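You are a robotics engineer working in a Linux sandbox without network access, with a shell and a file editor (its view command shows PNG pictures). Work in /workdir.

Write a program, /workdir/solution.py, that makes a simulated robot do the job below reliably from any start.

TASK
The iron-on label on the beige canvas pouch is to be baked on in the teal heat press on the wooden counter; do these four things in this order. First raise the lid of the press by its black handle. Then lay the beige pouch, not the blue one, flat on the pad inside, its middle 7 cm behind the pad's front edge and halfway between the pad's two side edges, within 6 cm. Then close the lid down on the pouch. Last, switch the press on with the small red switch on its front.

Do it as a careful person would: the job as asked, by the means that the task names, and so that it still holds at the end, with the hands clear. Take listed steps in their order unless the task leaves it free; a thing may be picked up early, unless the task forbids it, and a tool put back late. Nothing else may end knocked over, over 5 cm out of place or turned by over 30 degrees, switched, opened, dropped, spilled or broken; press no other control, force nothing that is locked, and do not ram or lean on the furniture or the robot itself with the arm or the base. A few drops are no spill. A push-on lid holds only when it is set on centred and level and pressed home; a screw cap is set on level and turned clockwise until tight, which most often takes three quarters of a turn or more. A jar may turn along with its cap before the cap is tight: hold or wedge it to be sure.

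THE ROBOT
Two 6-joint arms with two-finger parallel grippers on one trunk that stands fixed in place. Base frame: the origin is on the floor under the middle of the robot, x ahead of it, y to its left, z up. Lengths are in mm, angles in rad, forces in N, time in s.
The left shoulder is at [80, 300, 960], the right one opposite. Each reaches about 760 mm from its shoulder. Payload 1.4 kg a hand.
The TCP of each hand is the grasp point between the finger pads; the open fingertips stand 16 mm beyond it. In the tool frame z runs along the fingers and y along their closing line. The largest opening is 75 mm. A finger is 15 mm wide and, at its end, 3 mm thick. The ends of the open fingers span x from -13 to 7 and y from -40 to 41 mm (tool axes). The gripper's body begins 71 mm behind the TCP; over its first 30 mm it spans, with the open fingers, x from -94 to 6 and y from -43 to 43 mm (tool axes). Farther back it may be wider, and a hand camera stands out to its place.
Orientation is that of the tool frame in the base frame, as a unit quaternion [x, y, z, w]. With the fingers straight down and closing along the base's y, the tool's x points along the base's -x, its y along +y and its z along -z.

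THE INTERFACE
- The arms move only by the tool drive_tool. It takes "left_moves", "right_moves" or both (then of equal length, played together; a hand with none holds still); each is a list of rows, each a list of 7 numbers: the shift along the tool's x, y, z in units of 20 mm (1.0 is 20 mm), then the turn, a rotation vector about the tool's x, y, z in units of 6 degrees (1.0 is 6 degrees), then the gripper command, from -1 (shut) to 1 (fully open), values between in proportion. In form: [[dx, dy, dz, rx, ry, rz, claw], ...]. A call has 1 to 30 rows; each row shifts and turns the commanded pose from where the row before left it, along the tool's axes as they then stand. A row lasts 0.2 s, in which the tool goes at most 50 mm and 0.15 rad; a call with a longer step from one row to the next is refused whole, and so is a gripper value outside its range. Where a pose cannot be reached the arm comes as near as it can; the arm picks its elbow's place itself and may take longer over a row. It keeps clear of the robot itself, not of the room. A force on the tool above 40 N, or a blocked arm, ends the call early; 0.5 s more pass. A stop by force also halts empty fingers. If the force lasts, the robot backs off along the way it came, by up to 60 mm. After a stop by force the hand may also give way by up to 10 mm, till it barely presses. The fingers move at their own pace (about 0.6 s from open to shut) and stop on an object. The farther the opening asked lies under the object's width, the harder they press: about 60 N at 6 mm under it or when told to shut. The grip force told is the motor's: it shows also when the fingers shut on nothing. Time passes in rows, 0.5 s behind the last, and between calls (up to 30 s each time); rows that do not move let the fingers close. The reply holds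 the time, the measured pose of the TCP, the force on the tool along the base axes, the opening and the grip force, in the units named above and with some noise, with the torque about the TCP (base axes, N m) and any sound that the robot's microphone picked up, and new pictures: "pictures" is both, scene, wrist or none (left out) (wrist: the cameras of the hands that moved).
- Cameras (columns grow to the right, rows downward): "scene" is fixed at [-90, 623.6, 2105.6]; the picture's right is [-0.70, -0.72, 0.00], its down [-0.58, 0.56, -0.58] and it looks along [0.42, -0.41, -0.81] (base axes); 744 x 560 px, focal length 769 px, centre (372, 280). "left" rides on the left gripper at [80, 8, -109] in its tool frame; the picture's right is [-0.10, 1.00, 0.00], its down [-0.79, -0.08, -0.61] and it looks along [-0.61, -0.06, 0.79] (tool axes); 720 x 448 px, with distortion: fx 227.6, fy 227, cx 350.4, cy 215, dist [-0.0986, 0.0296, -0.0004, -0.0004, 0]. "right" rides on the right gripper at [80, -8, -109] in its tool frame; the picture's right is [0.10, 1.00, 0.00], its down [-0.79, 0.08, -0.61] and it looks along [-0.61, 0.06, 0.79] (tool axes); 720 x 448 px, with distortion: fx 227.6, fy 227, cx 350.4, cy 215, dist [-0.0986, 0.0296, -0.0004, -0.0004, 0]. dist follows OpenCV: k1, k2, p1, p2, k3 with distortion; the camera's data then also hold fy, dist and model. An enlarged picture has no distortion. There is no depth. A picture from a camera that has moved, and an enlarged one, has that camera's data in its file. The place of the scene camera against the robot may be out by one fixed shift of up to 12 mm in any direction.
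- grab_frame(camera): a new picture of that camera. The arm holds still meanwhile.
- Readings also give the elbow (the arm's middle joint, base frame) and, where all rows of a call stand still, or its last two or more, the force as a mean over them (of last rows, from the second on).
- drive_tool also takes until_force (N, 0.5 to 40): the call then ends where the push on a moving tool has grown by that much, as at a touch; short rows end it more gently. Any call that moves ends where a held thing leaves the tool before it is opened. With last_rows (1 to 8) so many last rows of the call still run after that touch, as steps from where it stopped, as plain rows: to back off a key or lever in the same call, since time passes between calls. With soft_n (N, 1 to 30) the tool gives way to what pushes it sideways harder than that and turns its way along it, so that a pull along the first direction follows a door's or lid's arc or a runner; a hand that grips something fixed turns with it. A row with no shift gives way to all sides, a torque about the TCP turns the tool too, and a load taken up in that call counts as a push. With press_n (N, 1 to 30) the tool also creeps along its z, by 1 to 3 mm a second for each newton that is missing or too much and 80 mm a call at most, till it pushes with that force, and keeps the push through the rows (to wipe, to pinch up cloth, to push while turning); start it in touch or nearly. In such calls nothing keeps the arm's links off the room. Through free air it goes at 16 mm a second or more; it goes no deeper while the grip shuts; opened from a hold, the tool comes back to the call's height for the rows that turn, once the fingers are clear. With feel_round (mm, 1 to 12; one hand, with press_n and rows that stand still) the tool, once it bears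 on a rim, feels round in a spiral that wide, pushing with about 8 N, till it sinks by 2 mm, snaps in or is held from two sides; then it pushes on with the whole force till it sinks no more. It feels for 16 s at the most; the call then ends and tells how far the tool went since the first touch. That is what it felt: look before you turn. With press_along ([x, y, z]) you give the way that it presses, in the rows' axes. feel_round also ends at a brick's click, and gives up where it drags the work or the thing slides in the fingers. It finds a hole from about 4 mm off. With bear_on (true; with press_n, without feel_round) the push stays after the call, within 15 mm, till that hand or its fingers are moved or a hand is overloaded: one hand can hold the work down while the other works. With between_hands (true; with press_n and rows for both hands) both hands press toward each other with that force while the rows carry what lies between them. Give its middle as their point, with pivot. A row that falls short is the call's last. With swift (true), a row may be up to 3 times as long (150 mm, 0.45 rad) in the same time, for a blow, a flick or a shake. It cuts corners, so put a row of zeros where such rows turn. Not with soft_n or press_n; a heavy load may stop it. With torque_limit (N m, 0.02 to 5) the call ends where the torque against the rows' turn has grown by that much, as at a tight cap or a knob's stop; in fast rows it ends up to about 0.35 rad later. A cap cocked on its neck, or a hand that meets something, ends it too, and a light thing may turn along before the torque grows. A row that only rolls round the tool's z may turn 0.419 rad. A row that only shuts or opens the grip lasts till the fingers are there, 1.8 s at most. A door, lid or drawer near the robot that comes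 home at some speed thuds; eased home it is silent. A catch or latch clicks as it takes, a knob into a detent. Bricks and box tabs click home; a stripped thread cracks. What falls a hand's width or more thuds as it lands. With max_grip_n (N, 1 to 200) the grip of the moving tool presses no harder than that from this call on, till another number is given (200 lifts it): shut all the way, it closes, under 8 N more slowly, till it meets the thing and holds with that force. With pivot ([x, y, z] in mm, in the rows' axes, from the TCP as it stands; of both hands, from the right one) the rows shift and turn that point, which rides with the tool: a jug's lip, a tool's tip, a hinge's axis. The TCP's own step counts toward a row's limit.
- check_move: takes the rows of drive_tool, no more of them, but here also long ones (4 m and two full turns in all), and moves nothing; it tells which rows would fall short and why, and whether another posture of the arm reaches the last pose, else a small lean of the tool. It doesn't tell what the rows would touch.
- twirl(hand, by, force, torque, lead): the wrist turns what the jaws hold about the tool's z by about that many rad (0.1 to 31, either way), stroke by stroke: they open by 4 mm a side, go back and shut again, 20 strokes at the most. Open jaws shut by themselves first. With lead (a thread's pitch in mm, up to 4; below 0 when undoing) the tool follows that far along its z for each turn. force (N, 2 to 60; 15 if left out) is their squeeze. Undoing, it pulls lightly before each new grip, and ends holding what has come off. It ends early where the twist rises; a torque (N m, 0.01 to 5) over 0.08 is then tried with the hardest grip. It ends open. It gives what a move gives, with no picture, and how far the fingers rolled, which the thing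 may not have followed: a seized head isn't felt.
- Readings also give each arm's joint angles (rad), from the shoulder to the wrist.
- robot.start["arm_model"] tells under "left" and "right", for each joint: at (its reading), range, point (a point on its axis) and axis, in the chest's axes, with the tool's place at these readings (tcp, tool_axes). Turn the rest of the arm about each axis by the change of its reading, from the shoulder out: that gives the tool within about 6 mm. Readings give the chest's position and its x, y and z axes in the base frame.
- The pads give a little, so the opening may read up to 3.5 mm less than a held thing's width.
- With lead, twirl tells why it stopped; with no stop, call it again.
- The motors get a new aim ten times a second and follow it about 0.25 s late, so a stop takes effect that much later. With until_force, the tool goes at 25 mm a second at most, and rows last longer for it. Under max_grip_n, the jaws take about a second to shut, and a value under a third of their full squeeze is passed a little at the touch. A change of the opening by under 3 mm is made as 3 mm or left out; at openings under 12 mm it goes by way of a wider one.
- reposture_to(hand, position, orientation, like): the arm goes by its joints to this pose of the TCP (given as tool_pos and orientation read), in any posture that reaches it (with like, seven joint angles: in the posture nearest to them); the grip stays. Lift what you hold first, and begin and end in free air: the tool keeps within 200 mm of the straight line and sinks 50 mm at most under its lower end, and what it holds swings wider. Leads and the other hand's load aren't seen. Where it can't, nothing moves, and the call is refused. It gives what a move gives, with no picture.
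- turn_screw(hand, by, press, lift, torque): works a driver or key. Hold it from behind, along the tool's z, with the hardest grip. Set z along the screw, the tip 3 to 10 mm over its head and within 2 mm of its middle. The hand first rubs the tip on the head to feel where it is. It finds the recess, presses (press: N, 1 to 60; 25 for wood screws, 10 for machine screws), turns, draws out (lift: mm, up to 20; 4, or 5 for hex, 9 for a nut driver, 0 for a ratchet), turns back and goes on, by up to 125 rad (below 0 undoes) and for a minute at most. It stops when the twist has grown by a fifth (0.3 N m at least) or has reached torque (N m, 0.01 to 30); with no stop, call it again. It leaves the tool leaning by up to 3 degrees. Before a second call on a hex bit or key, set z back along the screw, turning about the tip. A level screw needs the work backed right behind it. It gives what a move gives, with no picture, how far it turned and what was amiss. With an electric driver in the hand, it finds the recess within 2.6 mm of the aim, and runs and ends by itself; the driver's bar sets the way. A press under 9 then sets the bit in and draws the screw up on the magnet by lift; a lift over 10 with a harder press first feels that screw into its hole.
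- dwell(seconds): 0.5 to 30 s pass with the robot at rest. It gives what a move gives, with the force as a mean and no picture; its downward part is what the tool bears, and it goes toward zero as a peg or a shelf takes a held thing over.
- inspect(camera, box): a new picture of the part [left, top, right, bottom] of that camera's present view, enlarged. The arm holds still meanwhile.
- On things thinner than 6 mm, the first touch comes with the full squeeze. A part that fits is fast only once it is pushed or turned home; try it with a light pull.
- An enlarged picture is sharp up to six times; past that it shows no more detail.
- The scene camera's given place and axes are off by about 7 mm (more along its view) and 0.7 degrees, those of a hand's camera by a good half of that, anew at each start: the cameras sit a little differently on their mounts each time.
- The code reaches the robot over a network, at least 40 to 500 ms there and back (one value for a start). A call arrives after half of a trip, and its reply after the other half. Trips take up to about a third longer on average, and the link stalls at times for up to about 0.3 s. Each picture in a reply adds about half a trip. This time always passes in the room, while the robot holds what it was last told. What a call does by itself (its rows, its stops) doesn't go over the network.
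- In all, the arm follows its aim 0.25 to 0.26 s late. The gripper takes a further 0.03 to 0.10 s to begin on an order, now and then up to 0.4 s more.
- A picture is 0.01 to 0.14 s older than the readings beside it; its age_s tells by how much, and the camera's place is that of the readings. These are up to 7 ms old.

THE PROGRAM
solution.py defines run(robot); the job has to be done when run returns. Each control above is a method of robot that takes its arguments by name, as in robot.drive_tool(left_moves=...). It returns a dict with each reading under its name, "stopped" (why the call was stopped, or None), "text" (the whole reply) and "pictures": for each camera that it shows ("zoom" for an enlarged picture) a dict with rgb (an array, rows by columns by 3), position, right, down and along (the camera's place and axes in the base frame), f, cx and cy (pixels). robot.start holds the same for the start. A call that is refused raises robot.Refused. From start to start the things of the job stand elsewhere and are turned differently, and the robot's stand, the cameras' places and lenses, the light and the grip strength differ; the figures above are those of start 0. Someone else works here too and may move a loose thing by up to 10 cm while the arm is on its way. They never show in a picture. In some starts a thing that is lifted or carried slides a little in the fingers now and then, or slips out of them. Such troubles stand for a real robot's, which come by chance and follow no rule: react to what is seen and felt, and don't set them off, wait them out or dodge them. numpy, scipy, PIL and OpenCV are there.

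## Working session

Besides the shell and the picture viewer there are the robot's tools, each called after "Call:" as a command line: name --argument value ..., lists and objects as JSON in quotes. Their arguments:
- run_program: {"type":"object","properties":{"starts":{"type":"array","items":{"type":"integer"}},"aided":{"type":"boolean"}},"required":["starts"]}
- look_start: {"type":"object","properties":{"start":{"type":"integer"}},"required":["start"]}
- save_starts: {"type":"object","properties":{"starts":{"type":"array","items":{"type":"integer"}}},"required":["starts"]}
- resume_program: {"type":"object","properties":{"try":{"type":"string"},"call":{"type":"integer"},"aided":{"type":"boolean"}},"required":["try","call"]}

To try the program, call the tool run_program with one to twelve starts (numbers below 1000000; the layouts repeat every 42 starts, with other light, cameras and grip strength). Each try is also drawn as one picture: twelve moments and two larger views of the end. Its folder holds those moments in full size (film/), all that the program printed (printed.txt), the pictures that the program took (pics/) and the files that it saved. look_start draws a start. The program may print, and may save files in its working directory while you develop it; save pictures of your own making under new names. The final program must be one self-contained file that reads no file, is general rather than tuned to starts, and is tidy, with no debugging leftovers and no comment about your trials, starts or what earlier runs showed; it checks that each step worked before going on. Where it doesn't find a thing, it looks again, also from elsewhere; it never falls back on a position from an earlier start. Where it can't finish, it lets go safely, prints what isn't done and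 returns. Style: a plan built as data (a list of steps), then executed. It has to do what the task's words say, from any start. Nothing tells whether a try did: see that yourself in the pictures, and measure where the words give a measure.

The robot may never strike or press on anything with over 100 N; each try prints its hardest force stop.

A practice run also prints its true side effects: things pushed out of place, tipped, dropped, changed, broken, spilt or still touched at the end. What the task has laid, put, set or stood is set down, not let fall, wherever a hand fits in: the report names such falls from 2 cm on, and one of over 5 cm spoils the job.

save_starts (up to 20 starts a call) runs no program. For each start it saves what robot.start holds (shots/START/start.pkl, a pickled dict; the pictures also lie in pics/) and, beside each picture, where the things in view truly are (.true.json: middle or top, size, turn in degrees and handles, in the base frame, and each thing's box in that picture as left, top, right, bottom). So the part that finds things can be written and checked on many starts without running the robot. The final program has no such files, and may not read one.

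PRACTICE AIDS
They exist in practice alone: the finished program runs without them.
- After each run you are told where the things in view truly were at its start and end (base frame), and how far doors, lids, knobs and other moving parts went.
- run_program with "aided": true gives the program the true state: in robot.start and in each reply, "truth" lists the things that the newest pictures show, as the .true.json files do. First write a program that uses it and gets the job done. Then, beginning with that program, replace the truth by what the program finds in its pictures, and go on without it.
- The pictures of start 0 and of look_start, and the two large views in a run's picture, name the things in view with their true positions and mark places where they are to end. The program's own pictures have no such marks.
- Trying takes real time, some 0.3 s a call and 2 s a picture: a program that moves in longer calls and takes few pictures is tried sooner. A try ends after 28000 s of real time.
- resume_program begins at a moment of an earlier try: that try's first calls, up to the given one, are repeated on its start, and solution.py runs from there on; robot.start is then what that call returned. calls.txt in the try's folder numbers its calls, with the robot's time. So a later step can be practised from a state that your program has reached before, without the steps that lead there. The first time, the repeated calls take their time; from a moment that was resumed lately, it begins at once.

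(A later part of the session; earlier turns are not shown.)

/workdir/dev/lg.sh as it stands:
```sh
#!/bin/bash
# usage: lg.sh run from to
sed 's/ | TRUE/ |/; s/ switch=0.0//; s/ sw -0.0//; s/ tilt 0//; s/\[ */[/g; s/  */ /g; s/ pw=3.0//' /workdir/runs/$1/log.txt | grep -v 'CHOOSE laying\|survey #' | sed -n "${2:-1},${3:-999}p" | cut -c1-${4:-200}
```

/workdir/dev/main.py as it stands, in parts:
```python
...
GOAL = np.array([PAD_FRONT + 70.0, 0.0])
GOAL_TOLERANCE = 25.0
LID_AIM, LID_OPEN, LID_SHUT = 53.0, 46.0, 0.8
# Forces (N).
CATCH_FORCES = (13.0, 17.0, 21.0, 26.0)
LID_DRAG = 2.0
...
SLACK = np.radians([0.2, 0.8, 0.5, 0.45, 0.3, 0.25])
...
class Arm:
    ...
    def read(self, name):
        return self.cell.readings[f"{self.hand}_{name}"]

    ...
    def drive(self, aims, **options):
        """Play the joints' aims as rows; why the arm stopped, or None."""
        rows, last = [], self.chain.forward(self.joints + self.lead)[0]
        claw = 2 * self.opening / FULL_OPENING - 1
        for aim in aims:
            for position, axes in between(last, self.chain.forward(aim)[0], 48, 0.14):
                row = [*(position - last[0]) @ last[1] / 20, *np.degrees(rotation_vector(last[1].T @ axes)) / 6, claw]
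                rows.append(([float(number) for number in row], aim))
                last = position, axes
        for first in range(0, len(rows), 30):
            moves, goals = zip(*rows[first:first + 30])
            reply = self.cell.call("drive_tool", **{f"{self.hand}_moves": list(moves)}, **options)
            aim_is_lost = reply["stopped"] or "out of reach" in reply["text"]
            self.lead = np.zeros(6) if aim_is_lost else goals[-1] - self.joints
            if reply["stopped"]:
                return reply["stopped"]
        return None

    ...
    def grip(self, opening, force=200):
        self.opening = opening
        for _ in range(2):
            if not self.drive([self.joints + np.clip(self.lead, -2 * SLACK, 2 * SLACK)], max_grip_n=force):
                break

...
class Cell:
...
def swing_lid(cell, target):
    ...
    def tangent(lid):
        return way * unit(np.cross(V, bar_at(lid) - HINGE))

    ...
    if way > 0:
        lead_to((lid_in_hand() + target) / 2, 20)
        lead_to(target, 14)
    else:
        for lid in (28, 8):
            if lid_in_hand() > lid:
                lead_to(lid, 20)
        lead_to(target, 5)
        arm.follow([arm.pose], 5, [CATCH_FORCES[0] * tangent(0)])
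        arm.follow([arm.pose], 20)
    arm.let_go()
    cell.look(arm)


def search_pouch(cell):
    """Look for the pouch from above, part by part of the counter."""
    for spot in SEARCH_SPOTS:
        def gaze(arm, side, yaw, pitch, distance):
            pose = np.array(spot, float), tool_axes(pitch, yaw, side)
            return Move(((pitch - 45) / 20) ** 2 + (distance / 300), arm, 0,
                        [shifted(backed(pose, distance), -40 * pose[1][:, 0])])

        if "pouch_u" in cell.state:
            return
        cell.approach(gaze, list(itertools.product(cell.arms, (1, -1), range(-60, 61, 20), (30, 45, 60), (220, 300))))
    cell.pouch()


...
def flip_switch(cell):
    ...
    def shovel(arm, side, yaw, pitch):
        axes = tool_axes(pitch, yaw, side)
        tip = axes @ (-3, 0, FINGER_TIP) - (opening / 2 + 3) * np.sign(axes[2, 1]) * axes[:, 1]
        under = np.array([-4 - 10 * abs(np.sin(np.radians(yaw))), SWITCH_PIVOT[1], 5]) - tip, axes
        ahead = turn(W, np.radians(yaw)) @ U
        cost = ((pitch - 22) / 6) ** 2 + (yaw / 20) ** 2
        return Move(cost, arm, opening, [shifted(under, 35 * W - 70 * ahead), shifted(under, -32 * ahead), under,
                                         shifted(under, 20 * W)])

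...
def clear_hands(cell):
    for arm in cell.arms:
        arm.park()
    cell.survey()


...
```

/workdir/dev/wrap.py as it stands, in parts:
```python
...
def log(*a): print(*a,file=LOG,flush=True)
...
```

```bash
cd /workdir; ls runs | tail -1; dev/lg.sh 016_start0 1 200 230 | sed 's/ lead \[[^]]*\]//'
```

```text
016_start0
===== raise the lid
CHOOSE handle 3.55 (left -1 15 0 -20 25) base 1.83 margin 0.24 cpu 1.2
 #4 r t=8 foll/travel p [-315. -746.7 243.6] err [-1.4 0.8 1.3] [-0. -0.3 0.4] w 74.9 F [2. -1. 3.] m 0.93 | lid -0.0 pouch [23. -289. 3.] yaw 12
 #6 l t=16 foll/travel p [-114.1 4. 170.2] err [-1. 1.2 0.2] [0.1 0.4 0.2] w 56.0 F [2. 1. -2.] m 0.28 | lid -0.0 pouch [23. -289. 3.] yaw 12
LOOK #8 left d [16.3 22.4 -7.6 2.4 0.8 0.9] tot [16.3 22.4 -7.6] [2.4 0.8 0.9] good 117/162 label 0/0 lid=-0.4 pu=23.3 pv=-286.2 pyaw=12.2 | lid -0.0 pouch [23. -289. 3.] yaw 12
CHOOSE handle 1.71 (left -1 15 0 -20 0) base 1.58 margin 0.29 cpu 0.8
 #9 l t=19 foll/reach p [-69.7 -11.8 163.2] err [0.2 -1.2 -4.2] [0.5 0.5 -0.1] w 56.0 F [-2. 3. -4.] m 0.39 | lid -0.0 pouch [23. -289. 3.] yaw 12
LOOK #11 left d [-0.1 -2. 1.8 0.1 0.5 -0. ] tot [16.1 20.4 -5.8] [2.5 1.3 0.9] good 127/164 label 0/0 lid=-0.2 pu=23.4 pv=-286.2 pyaw=12.2 | lid -0.0 pouch [23. -289. 3.] yaw 12
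 #12 l t=22 foll/reach p [-26.2 1. 167.9] err [0.1 -0. -0.5] [0.3 0.1 0. ] w 56.0 F [-4. 1. 2.] m 0.40 | lid -0.0 pouch [23. -289. 3.] yaw 12
 #13 l t=23 grip/swing_ p [-25.3 1. 165.8] err [0. 0. 0.] [0. 0. 0.] w 38.1 F [-4. 0. 3.] m 0.40 | lid -0.0 pouch [23. -289. 3.] yaw 12
!!! raise the lid: the handle is not between the fingers; looking again
 #13 l t=23 let_/carry_ p [-25.3 1. 165.8] err [0. 0. 0.] [0. 0. 0.] w 38.1 F [-4. 0. 3.] m 0.40 | lid -0.0 pouch [23. -289. 3.] yaw 12
 #14 l t=24 grip/let_go p [-25.3 0.8 165.5] err [0. 0. 0.] [0. 0. 0.] w 56.0 F [-2. 0. 2.] m 0.40 | lid -0.0 pouch [23. -289. 3.] yaw 12
 #15 l t=26 let_/carry_ p [-99.4 -17.5 166. ] err [-1.7 1.1 0.4] [-0.1 -0.2 -0.1] w 56.0 F [4. -0. 1.] m 0.32 | lid -0.0 pouch [23. -289. 3.] yaw 12
CHOOSE handle 2.09 (left -1 15 0 -20 0) base 1.58 margin 0.29 cpu 1.0
 #17 l t=28 foll/travel p [-114.1 -22.2 170.2] err [-1. 0. 0.2] [-0. 0.2 -0.2] w 56.0 F [2. -0. -3.] m 0.29 | lid -0.0 pouch [23. -289. 3.] yaw 12
LOOK #19 left d [0.5 -0.1 -0.7 0.4 -0.3 0.2] tot [16.6 20.4 -6.5] [2.8 1. 1.1] good 132/168 label 0/0 lid=-0.3 pu=23.4 pv=-286.2 pyaw=12.2 | lid -0.0 pouch [23. -289. 3.] yaw 12
CHOOSE handle 2.09 (left -1 15 0 -20 0) base 1.58 margin 0.29 cpu 1.0
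 #20 l t=32 foll/reach p [-67.8 -11. 166.5] err [2. -0.4 -1.8] [0.3 0.2 -0.4] w 56.0 F [-6. 1. 1.] m 0.39 | lid -0.0 pouch [23. -289. 3.] yaw 12
LOOK #22 left d [-1. -1.9 0.6 -0.4 0.3 -0.3] tot [15.6 18.5 -5.9] [2.5 1.3 0.7] good 123/166 label 0/0 lid=-0.2 pu=23.3 pv=-286.2 pyaw=12.2 | lid -0.0 pouch [23. -289. 3.] yaw 12
 #23 l t=35 foll/reach p [-26.1 1.3 167. ] err [0.2 0.2 -1.5] [-0. 0.3 0.1] w 56.0 F [-4. 0. -0.] m 0.40 | lid -0.0 pouch [23. -289. 3.] yaw 12
 #24 l t=38 grip/swing_ p [-24.5 1.4 166.5] err [0. 0. 0.] [0. 0. 0.] w 19.6 F [-3. 1. 2.] m 0.40 | lid -0.0 pouch [23. -289. 3.] yaw 12
 #25 l t=40 foll/swing_ p [-23.3 1.8 170.7] err [1.2 0.4 4.2] [-0.8 0.3 0.3] w 19.6 F [-15. 2. -11.] m 0.43 | lid 0.1 pouch [23. -289. 3.] yaw 12
 #26 l t=43 foll/swing_ p [-22.1 2.2 175.4] err [1.2 0.4 4.7] [-0.3 2.8 0.1] w 19.6 F [-11. 0. -18.] m 0.41 | lid 0.5 pouch [23. -289. 3.] yaw 12
 #27 l t=47 foll/swing_ p [-11.2 3.1 230.7] err [10.9 0.9 55.3] [-2. -4.6 -0.1] w 20.3 F [10. -1. -11.] m 0.40 | lid 8.7 pouch [23. -289. 3.] yaw 12
 #28 l t=51 foll/lead_t p [53. 3.1 355.2] err [-1.1 -0. -9.2] [0.3 2. 0.7] w 18.5 F [-15. 0. -7.] m 0.50 | lid 29.1 pouch [23. -289. 3.] yaw 12
 #29 l t=55 foll/lead_t p [165.1 4.8 465.1] err [-2.2 1.8 4.2] [0.3 -0.1 0.5] w 17.8 F [-10. 1. -3.] m 0.28 | lid 51.4 pouch [23. -289. 3.] yaw 12
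 #29 l t=55 let_/swing_ p [165.1 4.8 465.1] err [0. 0. 0.] [0. 0. 0.] w 17.8 F [-10. 1. -3.] m 0.28 | lid 51.4 pouch [23. -289. 3.] yaw 12
 #30 l t=56 grip/let_go p [167.8 4.6 462.1] err [0. 0. 0.] [0. 0. 0.] w 56.0 F [-9. 1. -4.] m 0.27 | lid 51.4 pouch [23. -289. 3.] yaw 12
 #31 l t=57 let_/swing_ p [100.6 -14.7 437.2] err [0.8 0. -0.1] [0. 0. -0.2] w 56.0 F [7. -2. 3.] m 0.56 | lid 51.4 pouch [23. -289. 3.] yaw 12
LOOK #33 left d [5.1 -0.3 1. -0.9 1. 0.4] tot [20.7 18.2 -4.9] [1.6 2.4 1.1] good 106/120 label 0/0 lid=51.7 | lid 51.4 pouch [23. -289. 3.] yaw 12
===== lay the beige pouch on the pad
CHOOSE gaze 1.88 (right 1 40 45 220) base 0.73 margin 0.94 cpu 0.0
 #34 l t=65 foll/travel p [-301.8 332.4 240.5] err [0.4 -2.3 3.2] [0.3 -0.3 -0.1] w 56.0 F [2. -1. -4.] m 0.93 | lid 51.4 pouch [23. -289. 3.] yaw 12
 #35 r t=69 foll/travel p [-50.8 -431.3 158.7] err [2.7 -0.6 3.1] [-0.4 -1. 0.2] w 0.0 F [-8. 1. -3.] m 0.95 | lid 51.4 pouch [23. -289. 3.] yaw 12
LOOK #37 right d [7.6 10.9 1.4 0.9 4.1 -1.1] tot [7.6 10.9 1.4] [0.9 4.1 -1.1] good 181/188 label 38/38 lid=51.7 pu=22.8 pv=-290.1 pyaw=12.2 | lid 51.4 pouch [23. -289. 3.] yaw 12
CHOOSE gaze 0.75 (right 1 40 45 220) base 0.73 margin 1.01 cpu 0.0
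CHOOSE pinch_from 9.55 ((-25.3 -342.3 3.0) left -1 0 4 -15) base 8.23 margin 0.33 cpu 1.3
CHOOSE stroke 1.20 (right 1 15 45) base 0.11 margin 0.46 cpu 0.1
 #38 r t=75 foll/travel p [-58.7 -306.3 142.5] err [-1.6 2.1 2.5] [0. -0.1 0.2] w 0.0 F [8. 1. 1.] m 0.46 | lid 51.4 pouch [23. -289. 3.] yaw 12
LOOK #40 right d [3.7 -3.4 -7.6 -1.6 0.3 0.5] tot [11.4 7.6 -6.2] [-0.7 4.4 -0.7] good 123/155 label 40/40 lid=51.1 pu=23.3 pv=-290.8 pyaw=12.1 | lid 51.4 pouch [23. -289. 3.] yaw 12
CHOOSE stroke 0.11 (right 1 15 45) base 0.11 margin 0.43 cpu 0.0
 #41 r t=78 foll/reach p [12.5 -289.4 50.8] err [0.9 1.5 1.4] [0.2 -0.3 0.3] w 0.0 F [-9. -1. 1.] m 0.45 | lid 51.4 pouch [23. -289. 3.] yaw 12
LOOK #43 right d [-0.5 3.2 -0.7 -0.8 -0.6 -0.1] tot [10.9 10.7 -6.9] [-1.5 3.8 -0.8] good 106/140 label 28/28 lid=51.5 pu=23.4 pv=-290.1 pyaw=11.9 | lid 51.4 pouch [23. -289. 3.] yaw 12
 #44 r t=80 foll/reach p [10.5 -288.3 29.7] err [-1.2 1.9 0.4] [-0. -0.1 0.4] w 0.0 F [2. 2. 3.] m 0.45 | lid 51.4 pouch [23. -289. 3.] yaw 12
 #45 r t=86 foll/slide_ p [-36.8 -343.1 45.6] err [0.3 -0.8 1.3] [-0.4 -0.2 0.5] w 0.0 F [-1. -0. -2.] m 0.51 | lid 51.4 pouch [-23. -339. 3.] yaw 12
 #46 r t=88 foll/slide_ p [-105.9 -359.4 142.6] err [-0.6 1.2 2.6] [-0.1 -0.1 -0.1] w 0.0 F [1. -0. -3.] m 0.50 | lid 51.4 pouch [-23. -339. 3.] yaw 12
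LOOK #48 right d [-0.6 -2.1 2.3 1.6 0.8 0.1] tot [10.2 8.6 -4.6] [0.1 4.6 -0.7] good 94/132 label 40/40 lid=50.8 pu=-22.4 pv=-341.3 pyaw=11.8 | lid 51.4 pouch [-23. -339. 3.] yaw 12
CHOOSE pinch_from 5.89 (None left -1 0 4 0) base 4.41 margin 0.28 cpu 1.0
CHOOSE pinch 5.89 (left -1 0 4 0) base 4.41 margin 0.28 cpu 0.2
 #49 r t=96 foll/travel p [-304.8 -737.2 243.8] err [-1.4 1.6 6.2] [-1. -0.3 0.1] w 0.0 F [0. -2. 0.] m 0.92 | lid 51.4 pouch [-23. -339. 3.] yaw 12
 #51 l t=104 foll/travel p [-142.6 -343. 140.5] err [-1.4 -1.7 2. ] [0. -0.1 -0.4] w 39.9 F [-0. 2. 2.] m 0.41 | lid 51.4 pouch [-23. -339. 3.] yaw 12
LOOK #53 left d [-7. 3.4 -0. 2.1 -2.2 -0.7] tot [13.6 21.5 -4.9] [3.6 0.1 0.5] good 90/105 label 40/40 lid=51.5 pu=-22.4 pv=-337.5 pyaw=11.7 | lid 51.4 pouch [-23. -339. 3.] yaw 12
CHOOSE pinch 4.60 (left -1 0 4 0) base 4.41 margin 0.28 cpu 0.2
 #54 l t=107 foll/reach p [-149.4 -335.6 79.6] err [-0.6 1.9 -4.5] [0.5 0.1 0.3] w 39.9 F [1. -0. 2.] m 0.28 | lid 51.4 pouch [-23. -339. 3.] yaw 12
LOOK #56 left d [1. 1.2 -0.7 0.2 -0.1 -0.2] tot [14.6 22.8 -5.6] [3.8 -0. 0.2] good 112/136 label 40/40 lid=51.6 pu=-21.7 pv=-336.5 pyaw=11.7 | lid 51.4 pouch [-23. -339. 3.] yaw 12
 #57 l t=110 foll/reach p [-150.3 -338. 7.8] err [-2.3 -1.5 1.2] [0.1 -0. -0.3] w 39.9 F [-1. 3. 4.] m 0.27 | lid 51.4 pouch [-23. -339. 3.] yaw 12
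 #58 l t=111 foll/reach p [-148.1 -336.6 7.5] err [-0.1 -0.1 0.9] [-0.3 -0. -0. ] w 39.9 F [-2. 2. 3.] m 0.27 | lid 51.4 pouch [-23. -339. 3.] yaw 12
 #59 l t=113 foll/reach p [-98. -337.6 2.1] err [-1.7 -1.1 -0.9] [-0.1 0.2 -0.3] w 39.9 F [-4. 5. 4.] m 0.30 | lid 51.4 pouch [-23. -339. 3.] yaw 12
 #60 l t=114 foll/reach p [-97.2 -334.7 15.2] err [-0.9 1.7 -0.3] [0.4 0.1 0.1] w 39.9 F [2. -3. -3.] m 0.31 | lid 51.4 pouch [-23. -339. 3.] yaw 12
 #61 l t=115 grip/carry_ p [-97.2 -334.4 14.4] err [0. 0. 0.] [0. 0. 0.] w 3.8 F [1. -1. 0.] m 0.31 | lid 51.4 pouch [-22. -339. 10.] yaw 12 tilt 4
 #62 l t=118 foll/carry_ p [-37.9 -338.1 123.3] err [-1.6 -1.7 -5.2] [0.8 0.8 -0.4] w 3.8 F [-0. 1. -4.] m 0.32 | lid 51.4 pouch [36. -345. 116.] yaw 11 tilt 5
 #63 l t=122 foll/reach p [4.3 -36.3 116. ] err [-1.3 -0.6 -0. ] [0.4 0.9 -0.3] w 3.8 F [1. -0. -3.] m 0.38 | lid 51.4 pouch [69. -5. 115.] yaw 42 tilt 3
LOOK #65 left d [-2.2 -5.9 0.8 -1.1 1.9 0.5] tot [12.3 16.9 -4.7] [2.7 1.9 0.7] good 115/160 label 0/0 lid=51.4 | lid 51.4 pouch [69. -5. 115.] yaw 42 tilt 3
 #66 l t=124 foll/reach p [4.4 -34.5 113.4] err [-1.2 1.2 -2.6] [0.3 0.8 0.1] w 3.8 F [-3. 0. 3.] m 0.31 | lid 51.4 pouch [72. 2. 115.] yaw 41 tilt 1
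 #67 l t=126 foll/reach p [4.7 -38.7 76.7] err [-0.9 -3. -1.3] [0.3 0.7 -0.4] w 3.8 F [-3. 3. 4.] m 0.18 | lid 51.4 pouch [73. 0. 79.] yaw 41 tilt 1
 #68 l t=126 let_/carry_ p [4.9 -37.1 75.8] err [-0.7 -1.4 -2.2] [0.3 0.2 -0.1] w 3.8 F [1. 0. -2.] m 0.16 | lid 51.4 pouch [74. 0. 78.] yaw 41
 #69 l t=127 grip/let_go p [5.3 -36. 78.4] err [0. 0. 0.] [0. 0. 0.] w 33.9 F [-1. 0. 0.] m 0.15 | lid 51.4 pouch [74. 0. 78.] yaw 41
 #70 l t=130 let_/carry_ p [-74.2 -81.4 84.5] err [-1.6 -0.4 2.1] [0.2 0.3 -0.2] w 33.9 F [3. -2. -2.] m 0.05 | lid 51.4 pouch [74. 0. 78.] yaw 41
 #71 l t=131 foll/carry_ p [-76.8 -81.8 178.7] err [-2.6 -0.4 4.2] [0.3 0.5 -0.2] w 33.9 F [1. 1. -6.] m 0.30 | lid 51.4 pouch [74. 0. 78.] yaw 41
LOOK #73 left d [0. 2.2 0.6 0.1 -0.4 0.3] tot [12.4 19.1 -4.1] [2.8 1.5 1. ] good 189/281 label 33/40 lid=51.2 pu=73.2 pv=1.1 pyaw=41.5 pw=78.0 | lid 51.4 pouch [74. 0. 78.] yaw 41
CHOOSE stroke 1.31 (left -1 0 45) base 0.06 margin 0.37 cpu 0.1
 #74 l t=138 foll/travel p [-9.1 -3.2 219.4] err [-0.3 -1.3 4.4] [0.2 -0. -0.2] w 0.0 F [3. -2. -0.] m 0.37 | lid 51.4 pouch [74. 0. 78.] yaw 41
LOOK #76 left d [0.5 -2.4 0.9 -0.1 -0.2 -2. ] tot [12.8 16.7 -3.3] [2.7 1.2 -1. ] good 219/245 label 40/40 lid=52.1 pu=73.9 pv=-0.3 pyaw=41.4 pw=78.0 | lid 51.4 pouch [74. 0. 78.] yaw 41
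CHOOSE stroke 0.07 (left -1 0 45) base 0.06 margin 0.34 cpu 0.0
 #77 l t=142 foll/reach p [62.4 -1.2 124.3] err [-0.2 2.1 -0. ] [0.2 0.6 0.1] w 0.0 F [-6. 1. -0.] m 0.36 | lid 51.4 pouch [74. 0. 78.] yaw 41
LOOK #79 left d [-0.7 -0.8 -0.4 -0.2 -0. -0.1] tot [12.1 15.9 -3.6] [2.5 1.2 -1.1] good 144/173 label 29/29 lid=51.5 pu=73.7 pv=0.6 pyaw=41.3 pw=78.0 | lid 51.4 pouch [74. 0. 78.] yaw 41
 #80 l t=145 foll/reach p [62.1 -4.2 106.3] err [-0.2 -1.8 2. ] [-0.3 -0.1 -0.4] w 0.0 F [2. -0. 2.] m 0.36 | lid 51.4 pouch [74. 0. 78.] yaw 41
 #81 l t=146 foll/reach p [62.8 -1.1 103.9] err [0.4 1.3 -0.4] [0. 0. 0.2] w 0.0 F [-1. -1. 2.] m 0.36 | lid 51.4 pouch [74. 0. 78.] yaw 41
 #82 l t=151 foll/slide_ p [88.4 -4.5 120.7] err [-0.3 -1.5 1.4] [-0.1 0.3 -0.6] w 0.0 F [-3. 0. -4.] m 0.37 | lid 51.3 pouch [81. 0. 78.] yaw 41
 #83 l t=152 foll/slide_ p [17.5 -3.6 218.3] err [-0.5 -0.6 3.3] [0.2 0.1 -0.3] w 0.0 F [-2. 1. -5.] m 0.35 | lid 51.3 pouch [81. 0. 78.] yaw 41
LOOK #85 left d [1.4 2.2 0.7 0.2 0.3 0.3] tot [13.5 18.1 -3. ] [2.7 1.5 -0.8] good 206/235 label 40/40 lid=52.3 pu=81.6 pv=-0.8 pyaw=41.1 pw=78.0 | lid 51.3 pouch [81. 0. 78.] yaw 41
===== close the lid
CHOOSE handle 3.01 (left -1 0 20 -40 0) base 1.58 margin 0.32 cpu 0.8
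 #86 l t=160 foll/travel p [78. -0.8 435.7] err [1.2 -0.8 -0.3] [-0.1 0.4 0. ] w 55.6 F [-6. 0. -2.] m 0.50 | lid 51.3 pouch [81. 0. 78.] yaw 41
LOOK #88 left d [5.3 -2.5 -2.9 -1.1 -0.3 1.7] tot [18.7 15.6 -5.9] [1.5 1.2 0.9] good 108/124 label 0/0 lid=51.1 pu=81.3 pv=0.6 pyaw=41.8 pw=78.0 | lid 51.3 pouch [81. 0. 78.] yaw 41
CHOOSE handle 1.66 (left -1 0 20 -40 0) base 1.58 margin 0.40 cpu 0.5
 #89 l t=163 foll/reach p [113.1 -0.4 448.1] err [1. -0.4 0.9] [0.1 0.4 -0.1] w 55.6 F [-7. 1. -3.] m 0.50 | lid 51.3 pouch [81. 0. 78.] yaw 41
LOOK #91 left d [1.9 -0.2 1.2 -0. 0.4 0.2] tot [20.6 15.4 -4.6] [1.5 1.6 1.1] good 94/109 label 0/0 lid=51.3 pu=81.3 pv=0.4 pyaw=41.8 pw=78.0 | lid 51.3 pouch [81. 0. 78.] yaw 41
 #92 l t=166 foll/reach p [155.3 -1. 463.8] err [-0.8 -1. 1.4] [-0.1 0.2 -0.1] w 55.6 F [-9. -0. -5.] m 0.44 | lid 51.3 pouch [81. 0. 78.] yaw 41
 #93 l t=168 grip/swing_ p [156.5 -0.9 463.9] err [0. 0. 0.] [0. 0. 0.] w 35.0 F [-10. 0. -5.] m 0.43 | lid 51.3 pouch [81. 0. 78.] yaw 41
!!! close the lid: the handle is not between the fingers; looking again
 #93 l t=168 let_/carry_ p [156.5 -0.9 463.9] err [0. 0. 0.] [0. 0. 0.] w 35.0 F [-10. 0. -5.] m 0.43 | lid 51.3 pouch [81. 0. 78.] yaw 41
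 #94 l t=169 grip/let_go p [156.5 -1.3 464.1] err [0. 0. 0.] [0. 0. 0.] w 56.0 F [1. 0. 1.] m 0.43 | lid 51.3 pouch [81. 0. 78.] yaw 41
 #95 l t=171 let_/carry_ p [84.6 -2.6 441.3] err [-0.9 -1.2 1.3] [-0.1 0.2 -0.2] w 56.0 F [7. 0. 2.] m 0.50 | lid 51.3 pouch [81. 0. 78.] yaw 41
CHOOSE handle 1.56 (left -1 0 10 -20 0) base 1.24 margin 0.26 cpu 0.6
 #97 l t=174 foll/travel p [67.6 -1.7 449.2] err [-0.7 -1.7 2.6] [0. 0. -0.2] w 56.0 F [5. -0. -0.] m 0.48 | lid 51.3 pouch [81. 0. 78.] yaw 41
LOOK #99 left d [1.1 3.2 0.2 0.3 0.1 0. ] tot [21.7 18.6 -4.4] [1.9 1.6 1.2] good 141/144 label 0/0 lid=51.6 pu=81.2 pv=0.5 pyaw=41.7 pw=78.0 | lid 51.3 pouch [81. 0. 78.] yaw 41
CHOOSE handle 1.51 (left -1 0 10 -20 0) base 1.24 margin 0.27 cpu 0.6
 #100 l t=178 foll/reach p [114.9 -2.3 453.1] err [1.4 -2.3 -1.4] [0.3 0.3 -0.4] w 56.0 F [-8. 1. -4.] m 0.48 | lid 51.3 pouch [81. 0. 78.] yaw 41
LOOK #102 left d [-0.7 -3.1 0.3 -0. 0. -0.3] tot [21. 15.4 -4.1] [1.8 1.7 0.9] good 126/131 label 0/0 lid=51.6 pu=81.2 pv=0.5 pyaw=41.7 pw=78.0 | lid 51.3 pouch [81. 0. 78.] yaw 41
 #103 l t=181 foll/reach p [158.6 -2. 462.6] err [0.9 -2. 0.8] [-0.1 0.2 -0.6] w 56.0 F [-9. 0. -6.] m 0.24 | lid 51.3 pouch [81. 0. 78.] yaw 41
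 #104 l t=182 grip/swing_ p [157.8 -1.5 464.4] err [0. 0. 0.] [0. 0. 0.] w 35.0 F [5. -2. 5.] m 0.23 | lid 51.3 pouch [81. 0. 78.] yaw 41
!!! close the lid: the handle is not between the fingers; looking again
 #104 l t=182 let_/carry_ p [157.8 -1.5 464.4] err [0. 0. 0.] [0. 0. 0.] w 35.0 F [5. -2. 5.] m 0.23 | lid 51.3 pouch [81. 0. 78.] yaw 41
 #105 l t=183 grip/let_go p [158.1 -1. 463.9] err [0. 0. 0.] [0. 0. 0.] w 56.0 F [-6. 0. -5.] m 0.23 | lid 51.3 pouch [81. 0. 78.] yaw 41
 #106 l t=185 let_/carry_ p [85.3 -1.9 451. ] err [1.2 -0.9 -0.6] [-0.2 0.2 -0.2] w 56.0 F [6. 0. 4.] m 0.47 | lid 51.3 pouch [81. 0. 78.] yaw 41
CHOOSE handle 1.85 (left -1 0 10 -20 0) base 1.24 margin 0.28 cpu 0.7
 #108 l t=188 foll/travel p [66.3 0.7 450.8] err [-1.9 0.7 4.1] [-0.1 -0.3 0.1] w 56.0 F [4. -2. 3.] m 0.48 | lid 51.3 pouch [81. 0. 78.] yaw 41
LOOK #110 left d [0.3 2.6 -0.2 -0.1 -0. 0.3] tot [21.2 18. -4.2] [1.7 1.6 1.2] good 126/143 label 0/0 lid=51.6 pu=81.2 pv=0.5 pyaw=41.7 pw=78.0 | lid 51.3 pouch [81. 0. 78.] yaw 41
CHOOSE handle 1.95 (left -1 0 10 -20 0) base 1.24 margin 0.26 cpu 0.7
 #111 l t=191 foll/reach p [114.8 -1.3 453.1] err [1.1 -1.3 -1.5] [0.1 0.4 0. ] w 56.0 F [-6. -1. -4.] m 0.48 | lid 51.3 pouch [81. 0. 78.] yaw 41
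LOOK #113 left d [-0.3 -2.7 0.3 0. 0. -0.3] tot [21. 15.3 -3.9] [1.8 1.7 0.9] good 124/130 label 0/0 lid=51.6 pu=81.2 pv=0.5 pyaw=41.8 pw=78.0 | lid 51.3 pouch [81. 0. 78.] yaw 41
 #114 l t=194 foll/reach p [157.9 -1.7 462.9] err [0.1 -1.7 1.1] [0.2 -0.1 -0.4] w 56.0 F [-2. -0. -2.] m 0.25 | lid 51.3 pouch [81. 0. 78.] yaw 41
 #115 l t=197 grip/swing_ p [159.8 -1.1 461.3] err [0. 0. 0.] [0. 0. 0.] w 18.5 F [-2. 0. 0.] m 0.23 | lid 51.3 pouch [81. 0. 78.] yaw 41
 #116 l t=201 foll/lead_t p [45.8 -4.8 350. ] err [0.3 -3.7 2.1] [0.2 -0.8 -0.6] w 18.9 F [8. 0. 2.] m 0.47 | lid 28.3 pouch [81. 0. 78.] yaw 41
 #117 l t=203 foll/lead_t p [-8.6 -6.2 235.6] err [1.2 -1.4 12. ] [-0.1 -2.6 -0.2] w 19.2 F [1. 0. 5.] m 0.45 | lid 10.1 pouch [81. 0. 78.] yaw 41
 #118 l t=207 foll/lead_t p [-18.1 -6.2 190.2] err [2.6 0. 19.4] [-0.1 -4.1 0.1] w 19.2 F [0. -1. 5.] m 0.44 | lid 3.4 pouch [81. 0. 78.] yaw 41
 #119 ['heard: click']
 #119 l t=211 foll/swing_ p [-21. -5.9 166.3] err [-2.9 0.3 -23.9] [0.3 2. 0.2] w 19.2 F [6. -2. 8.] m 0.44 | lid 0.1 pouch [81. 0. 78.] yaw 41
 #120 l t=212 foll/swing_ p [-20.7 -5.6 169. ] err [0.3 0.3 2.7] [-0.2 -0.3 0.1] w 19.2 F [4. -0. 2.] m 0.44 | lid 0.2 pouch [81. 0. 78.] yaw 41
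 #120 l t=212 let_/swing_ p [-20.7 -5.6 169. ] err [0. 0. 0.] [0. 0. 0.] w 19.2 F [4. -0. 2.] m 0.44 | lid 0.2 pouch [81. 0. 78.] yaw 41
 #121 l t=213 grip/let_go p [-23.1 -5.8 158.5] err [0. 0. 0.] [0. 0. 0.] w 56.0 F [1. 1. 1.] m 0.44 | lid 0.2 pouch [81. 0. 78.] yaw 41
 #122 l t=215 let_/swing_ p [-98.1 -7.3 177.5] err [-1.1 -1.4 6. ] [0.2 -0.4 -0.2] w 56.0 F [4. 0. 0.] m 0.35 | lid 0.2 pouch [81. 0. 78.] yaw 41
LOOK #124 left d [-2.9 5.6 -3.1 0.6 -0.9 -0.3] tot [18.1 20.8 -7. ] [2.4 0.7 0.6] good 116/166 label 0/0 lid=-0.1 | lid 0.2 pouch [81. 0. 78.] yaw 41
===== switch the press on
CHOOSE shovel 3.03 (right -1 0 26) base 0.44 margin 0.63 cpu 0.1
 #125 l t=223 foll/travel p [-305.6 335.1 241.1] err [-0.9 -2.2 6. ] [0.5 -0.2 -0.4] w 56.0 F [-0. -1. -4.] m 0.92 | lid 0.2 pouch [81. 0. 78.] yaw 41
 #127 r t=231 foll/travel p [-76. -120.6 77.8] err [-3.1 2.4 -0.6] [-0.3 0.6 0.7] w 64.0 F [-2. -4. 2.] m 0.64 | lid 0.2 pouch [81. 0. 78.] yaw 41
LOOK #129 right d [10.7 -9.2 -6.3 -3. -2.4 1. ] tot [20.9 -0.5 -10.9] [-3. 2.1 0.2] good 115/180 label 0/0 lid=0.4 | lid 0.2 pouch [81. 0. 78.] yaw 41
CHOOSE shovel 1.77 (right -1 0 26) base 0.44 margin 0.61 cpu 0.1
 #130 r t=234 foll/reach p [-37.3 -121.3 51.6] err [-2.3 1.7 0.1] [-0.2 -0.1 0.5] w 64.0 F [-7. -11. 1.] m 0.69 | lid 0.2 pouch [81. 0. 78.] yaw 41
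 #131 r t=235 foll/reach p [-36.2 -121.9 51.6] err [-1.1 1.1 0.1] [0. 0.1 0.2] w 64.0 F [-7. -11. 1.] m 0.69 | lid 0.2 pouch [81. 0. 78.] yaw 41
LOOK #133 right d [-3.3 2.3 0.7 -0.5 0.2 -0.1] tot [17.7 1.8 -10.2] [-3.5 2.3 0.1] good 137/190 label 0/0 lid=0.3 | lid 0.2 pouch [81. 0. 78.] yaw 41
 #134 r t=237 foll/reach p [-36.4 -121.7 41.1] err [-1.4 1.3 -2.4] [-0.2 0.2 0.3] w 64.0 F [-3. -2. 3.] m 0.70 | lid 0.2 pouch [81. 0. 78.] yaw 41
 #135 r t=238 foll/reach p [-36.3 -122.8 42.3] err [-1.3 0.2 -1.2] [-0.3 0.3 0.2] w 64.0 F [4. 4. -2.] m 0.70 | lid 0.2 pouch [81. 0. 78.] yaw 41
 #136 r t=240 foll/reach p [-5.9 -121.2 41.7] err [-2.9 1.8 -1.8] [-0.5 0.5 0. ] w 63.7 F [-7. -9. 1.] m 0.64 | lid 0.2 pouch [81. 0. 78.] yaw 41
 #137 r t=241 foll/reach p [-5.8 -120.4 42.4] err [-2.8 2.6 -1.1] [-0.3 0.2 0.4] w 64.0 F [0. 2. -1.] m 0.65 | lid 0.3 pouch [81. 0. 78.] yaw 41
 #138 r t=242 foll/reach p [-5.9 -120.5 42. ] err [-2.9 2.5 -1.5] [-0. 0.2 0.2] w 64.0 F [-3. -4. -2.] m 0.65 | lid 0.3 pouch [81. 0. 78.] yaw 41
 #139 r t=242 foll/reach p [-5.7 -120.6 42.7] err [-2.7 2.4 -0.8] [-0. 0.1 0.4] w 64.0 F [2. 6. -1.] m 0.65 | lid 0.3 pouch [81. 0. 78.] yaw 41
 #140 ['heard: click']
 #140 r t=245 foll/flip_s p [-5.4 -122.3 63.6] err [-2.4 0.7 6.1] [-0.4 0.3 0.1] w 64.0 F [1. 3. -5.] m 0.62 | lid 0.2 sw 40.0 pouch [81. 0. 78.] yaw 41
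 #140 r t=245 let_/flip_s p [-5.4 -122.3 63.6] err [0. 0. 0.] [0. 0. 0.] w 64.0 F [1. 3. -5.] m 0.62 | lid 0.2 sw 40.0 pouch [81. 0. 78.] yaw 41
 #141 r t=246 grip/let_go p [-5.7 -122. 63. ] err [0. 0. 0.] [0. 0. 0.] w 64.0 F [-0. -0. -4.] m 0.62 | lid 0.3 sw 40.0 pouch [81. 0. 78.] yaw 41
 #142 r t=247 let_/flip_s p [-77.7 -119.3 69.9] err [-1.9 2.7 6.9] [0.3 -0.3 0.6] w 64.0 F [3. 6. -2.] m 0.65 | lid 0.3 sw 40.0 pouch [81. 0. 78.] yaw 41
LOOK #144 right d [3.9 -1.8 -4.2 0. -1.1 -0.2] tot [21.6 -0. -14.4] [-3.5 1.3 -0.2] good 107/175 label 0/0 lid=0.1 | lid 0.3 sw 40.0 pouch [81. 0. 78.] yaw 41
===== take the hands away
 #146 r t=257 foll/travel p [-288. -747.8 229. ] err [4. -0.3 1.1] [0. 0.5 0.6] w 64.0 F [1. 1. -2.] m 0.93 | lid 0.3 sw 40.0 pouch [81. 0. 78.] yaw 41
!!! all steps are done
```

View /workdir/runs/016_start0/film.png

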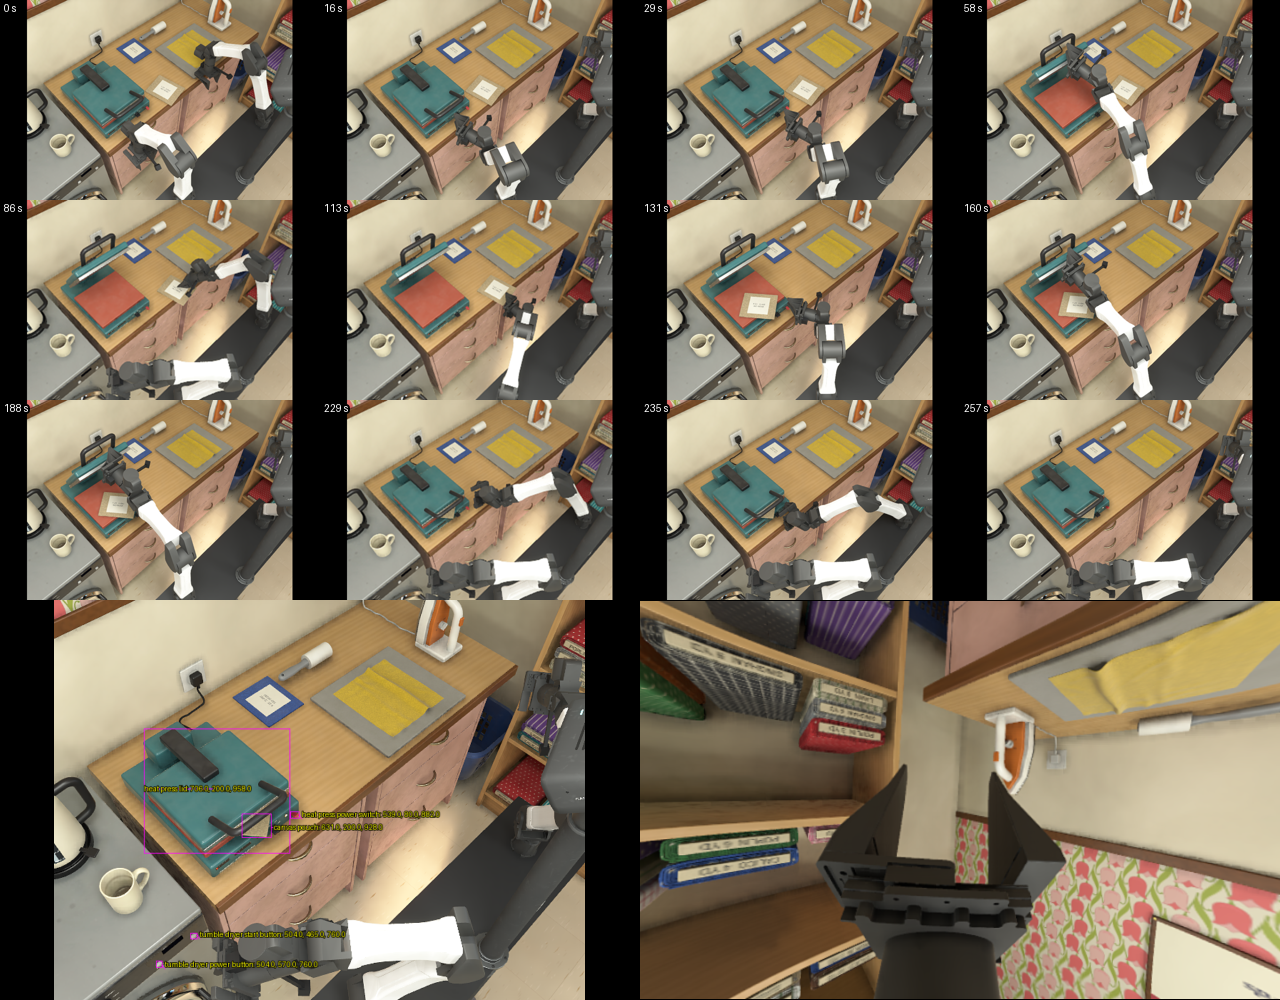

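```bash
cd /workdir; python3 - <<'EOF'
s=open('dev/main.py').read()
def rep(a,b,cnt=1):
    global s
    assert s.count(a)>=1,a
    if cnt==1: assert s.count(a)==1,(a,s.count(a))
    s=s.replace(a,b)
rep("self.drive([self.joints + np.clip(self.lead, -2 * SLACK, 2 * SLACK)], max_grip_n=force)","self.drive([self.joints + self.lead], max_grip_n=force)")
rep("rows.append(([float(number) for number in row], aim))","rows.append((np.round(row, 5).tolist(), aim))")
rep("CATCH_FORCES = (13.0, 17.0, 21.0, 26.0)","CATCH_FORCES, SHUTTING_FORCE = (21.0, 25.0, 30.0), 13.0")
rep("[CATCH_FORCES[0] * tangent(0)]","[SHUTTING_FORCE * tangent(0)]")
rep("GOAL_TOLERANCE = 25.0","GOAL_TOLERANCE = 35.0")
rep('''    """Look for the pouch from above, part by part of the counter."""
''','''    """If the pouch is not in view, clear the view; then look from above, part by part of the counter."""
    if "pouch_u" not in cell.state:
        clear_hands(cell)
''')
rep("np.array([-4 - 10 * abs","np.array([-7 - 10 * abs")
open('dev/main.py','w').write(s)
EOF
cat > dev/sm.sh <<'EOF'
#!/bin/bash
# short summary of the logs of one run_program call: sm.sh 017
for d in /workdir/runs/$1_*; do echo "--- $(basename $d)"; grep -h '^!!!\|stopped\|out of reach\|FAILED\|Error\|thud' $d/log.txt | cut -c1-170; tail -3 $d/log.txt | grep -o 't=[0-9]*\|TRUE.*' | tail -2 | tr '\n' ' '; echo; done
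EOF
chmod +x dev/sm.sh
```

```text
(no output)
```

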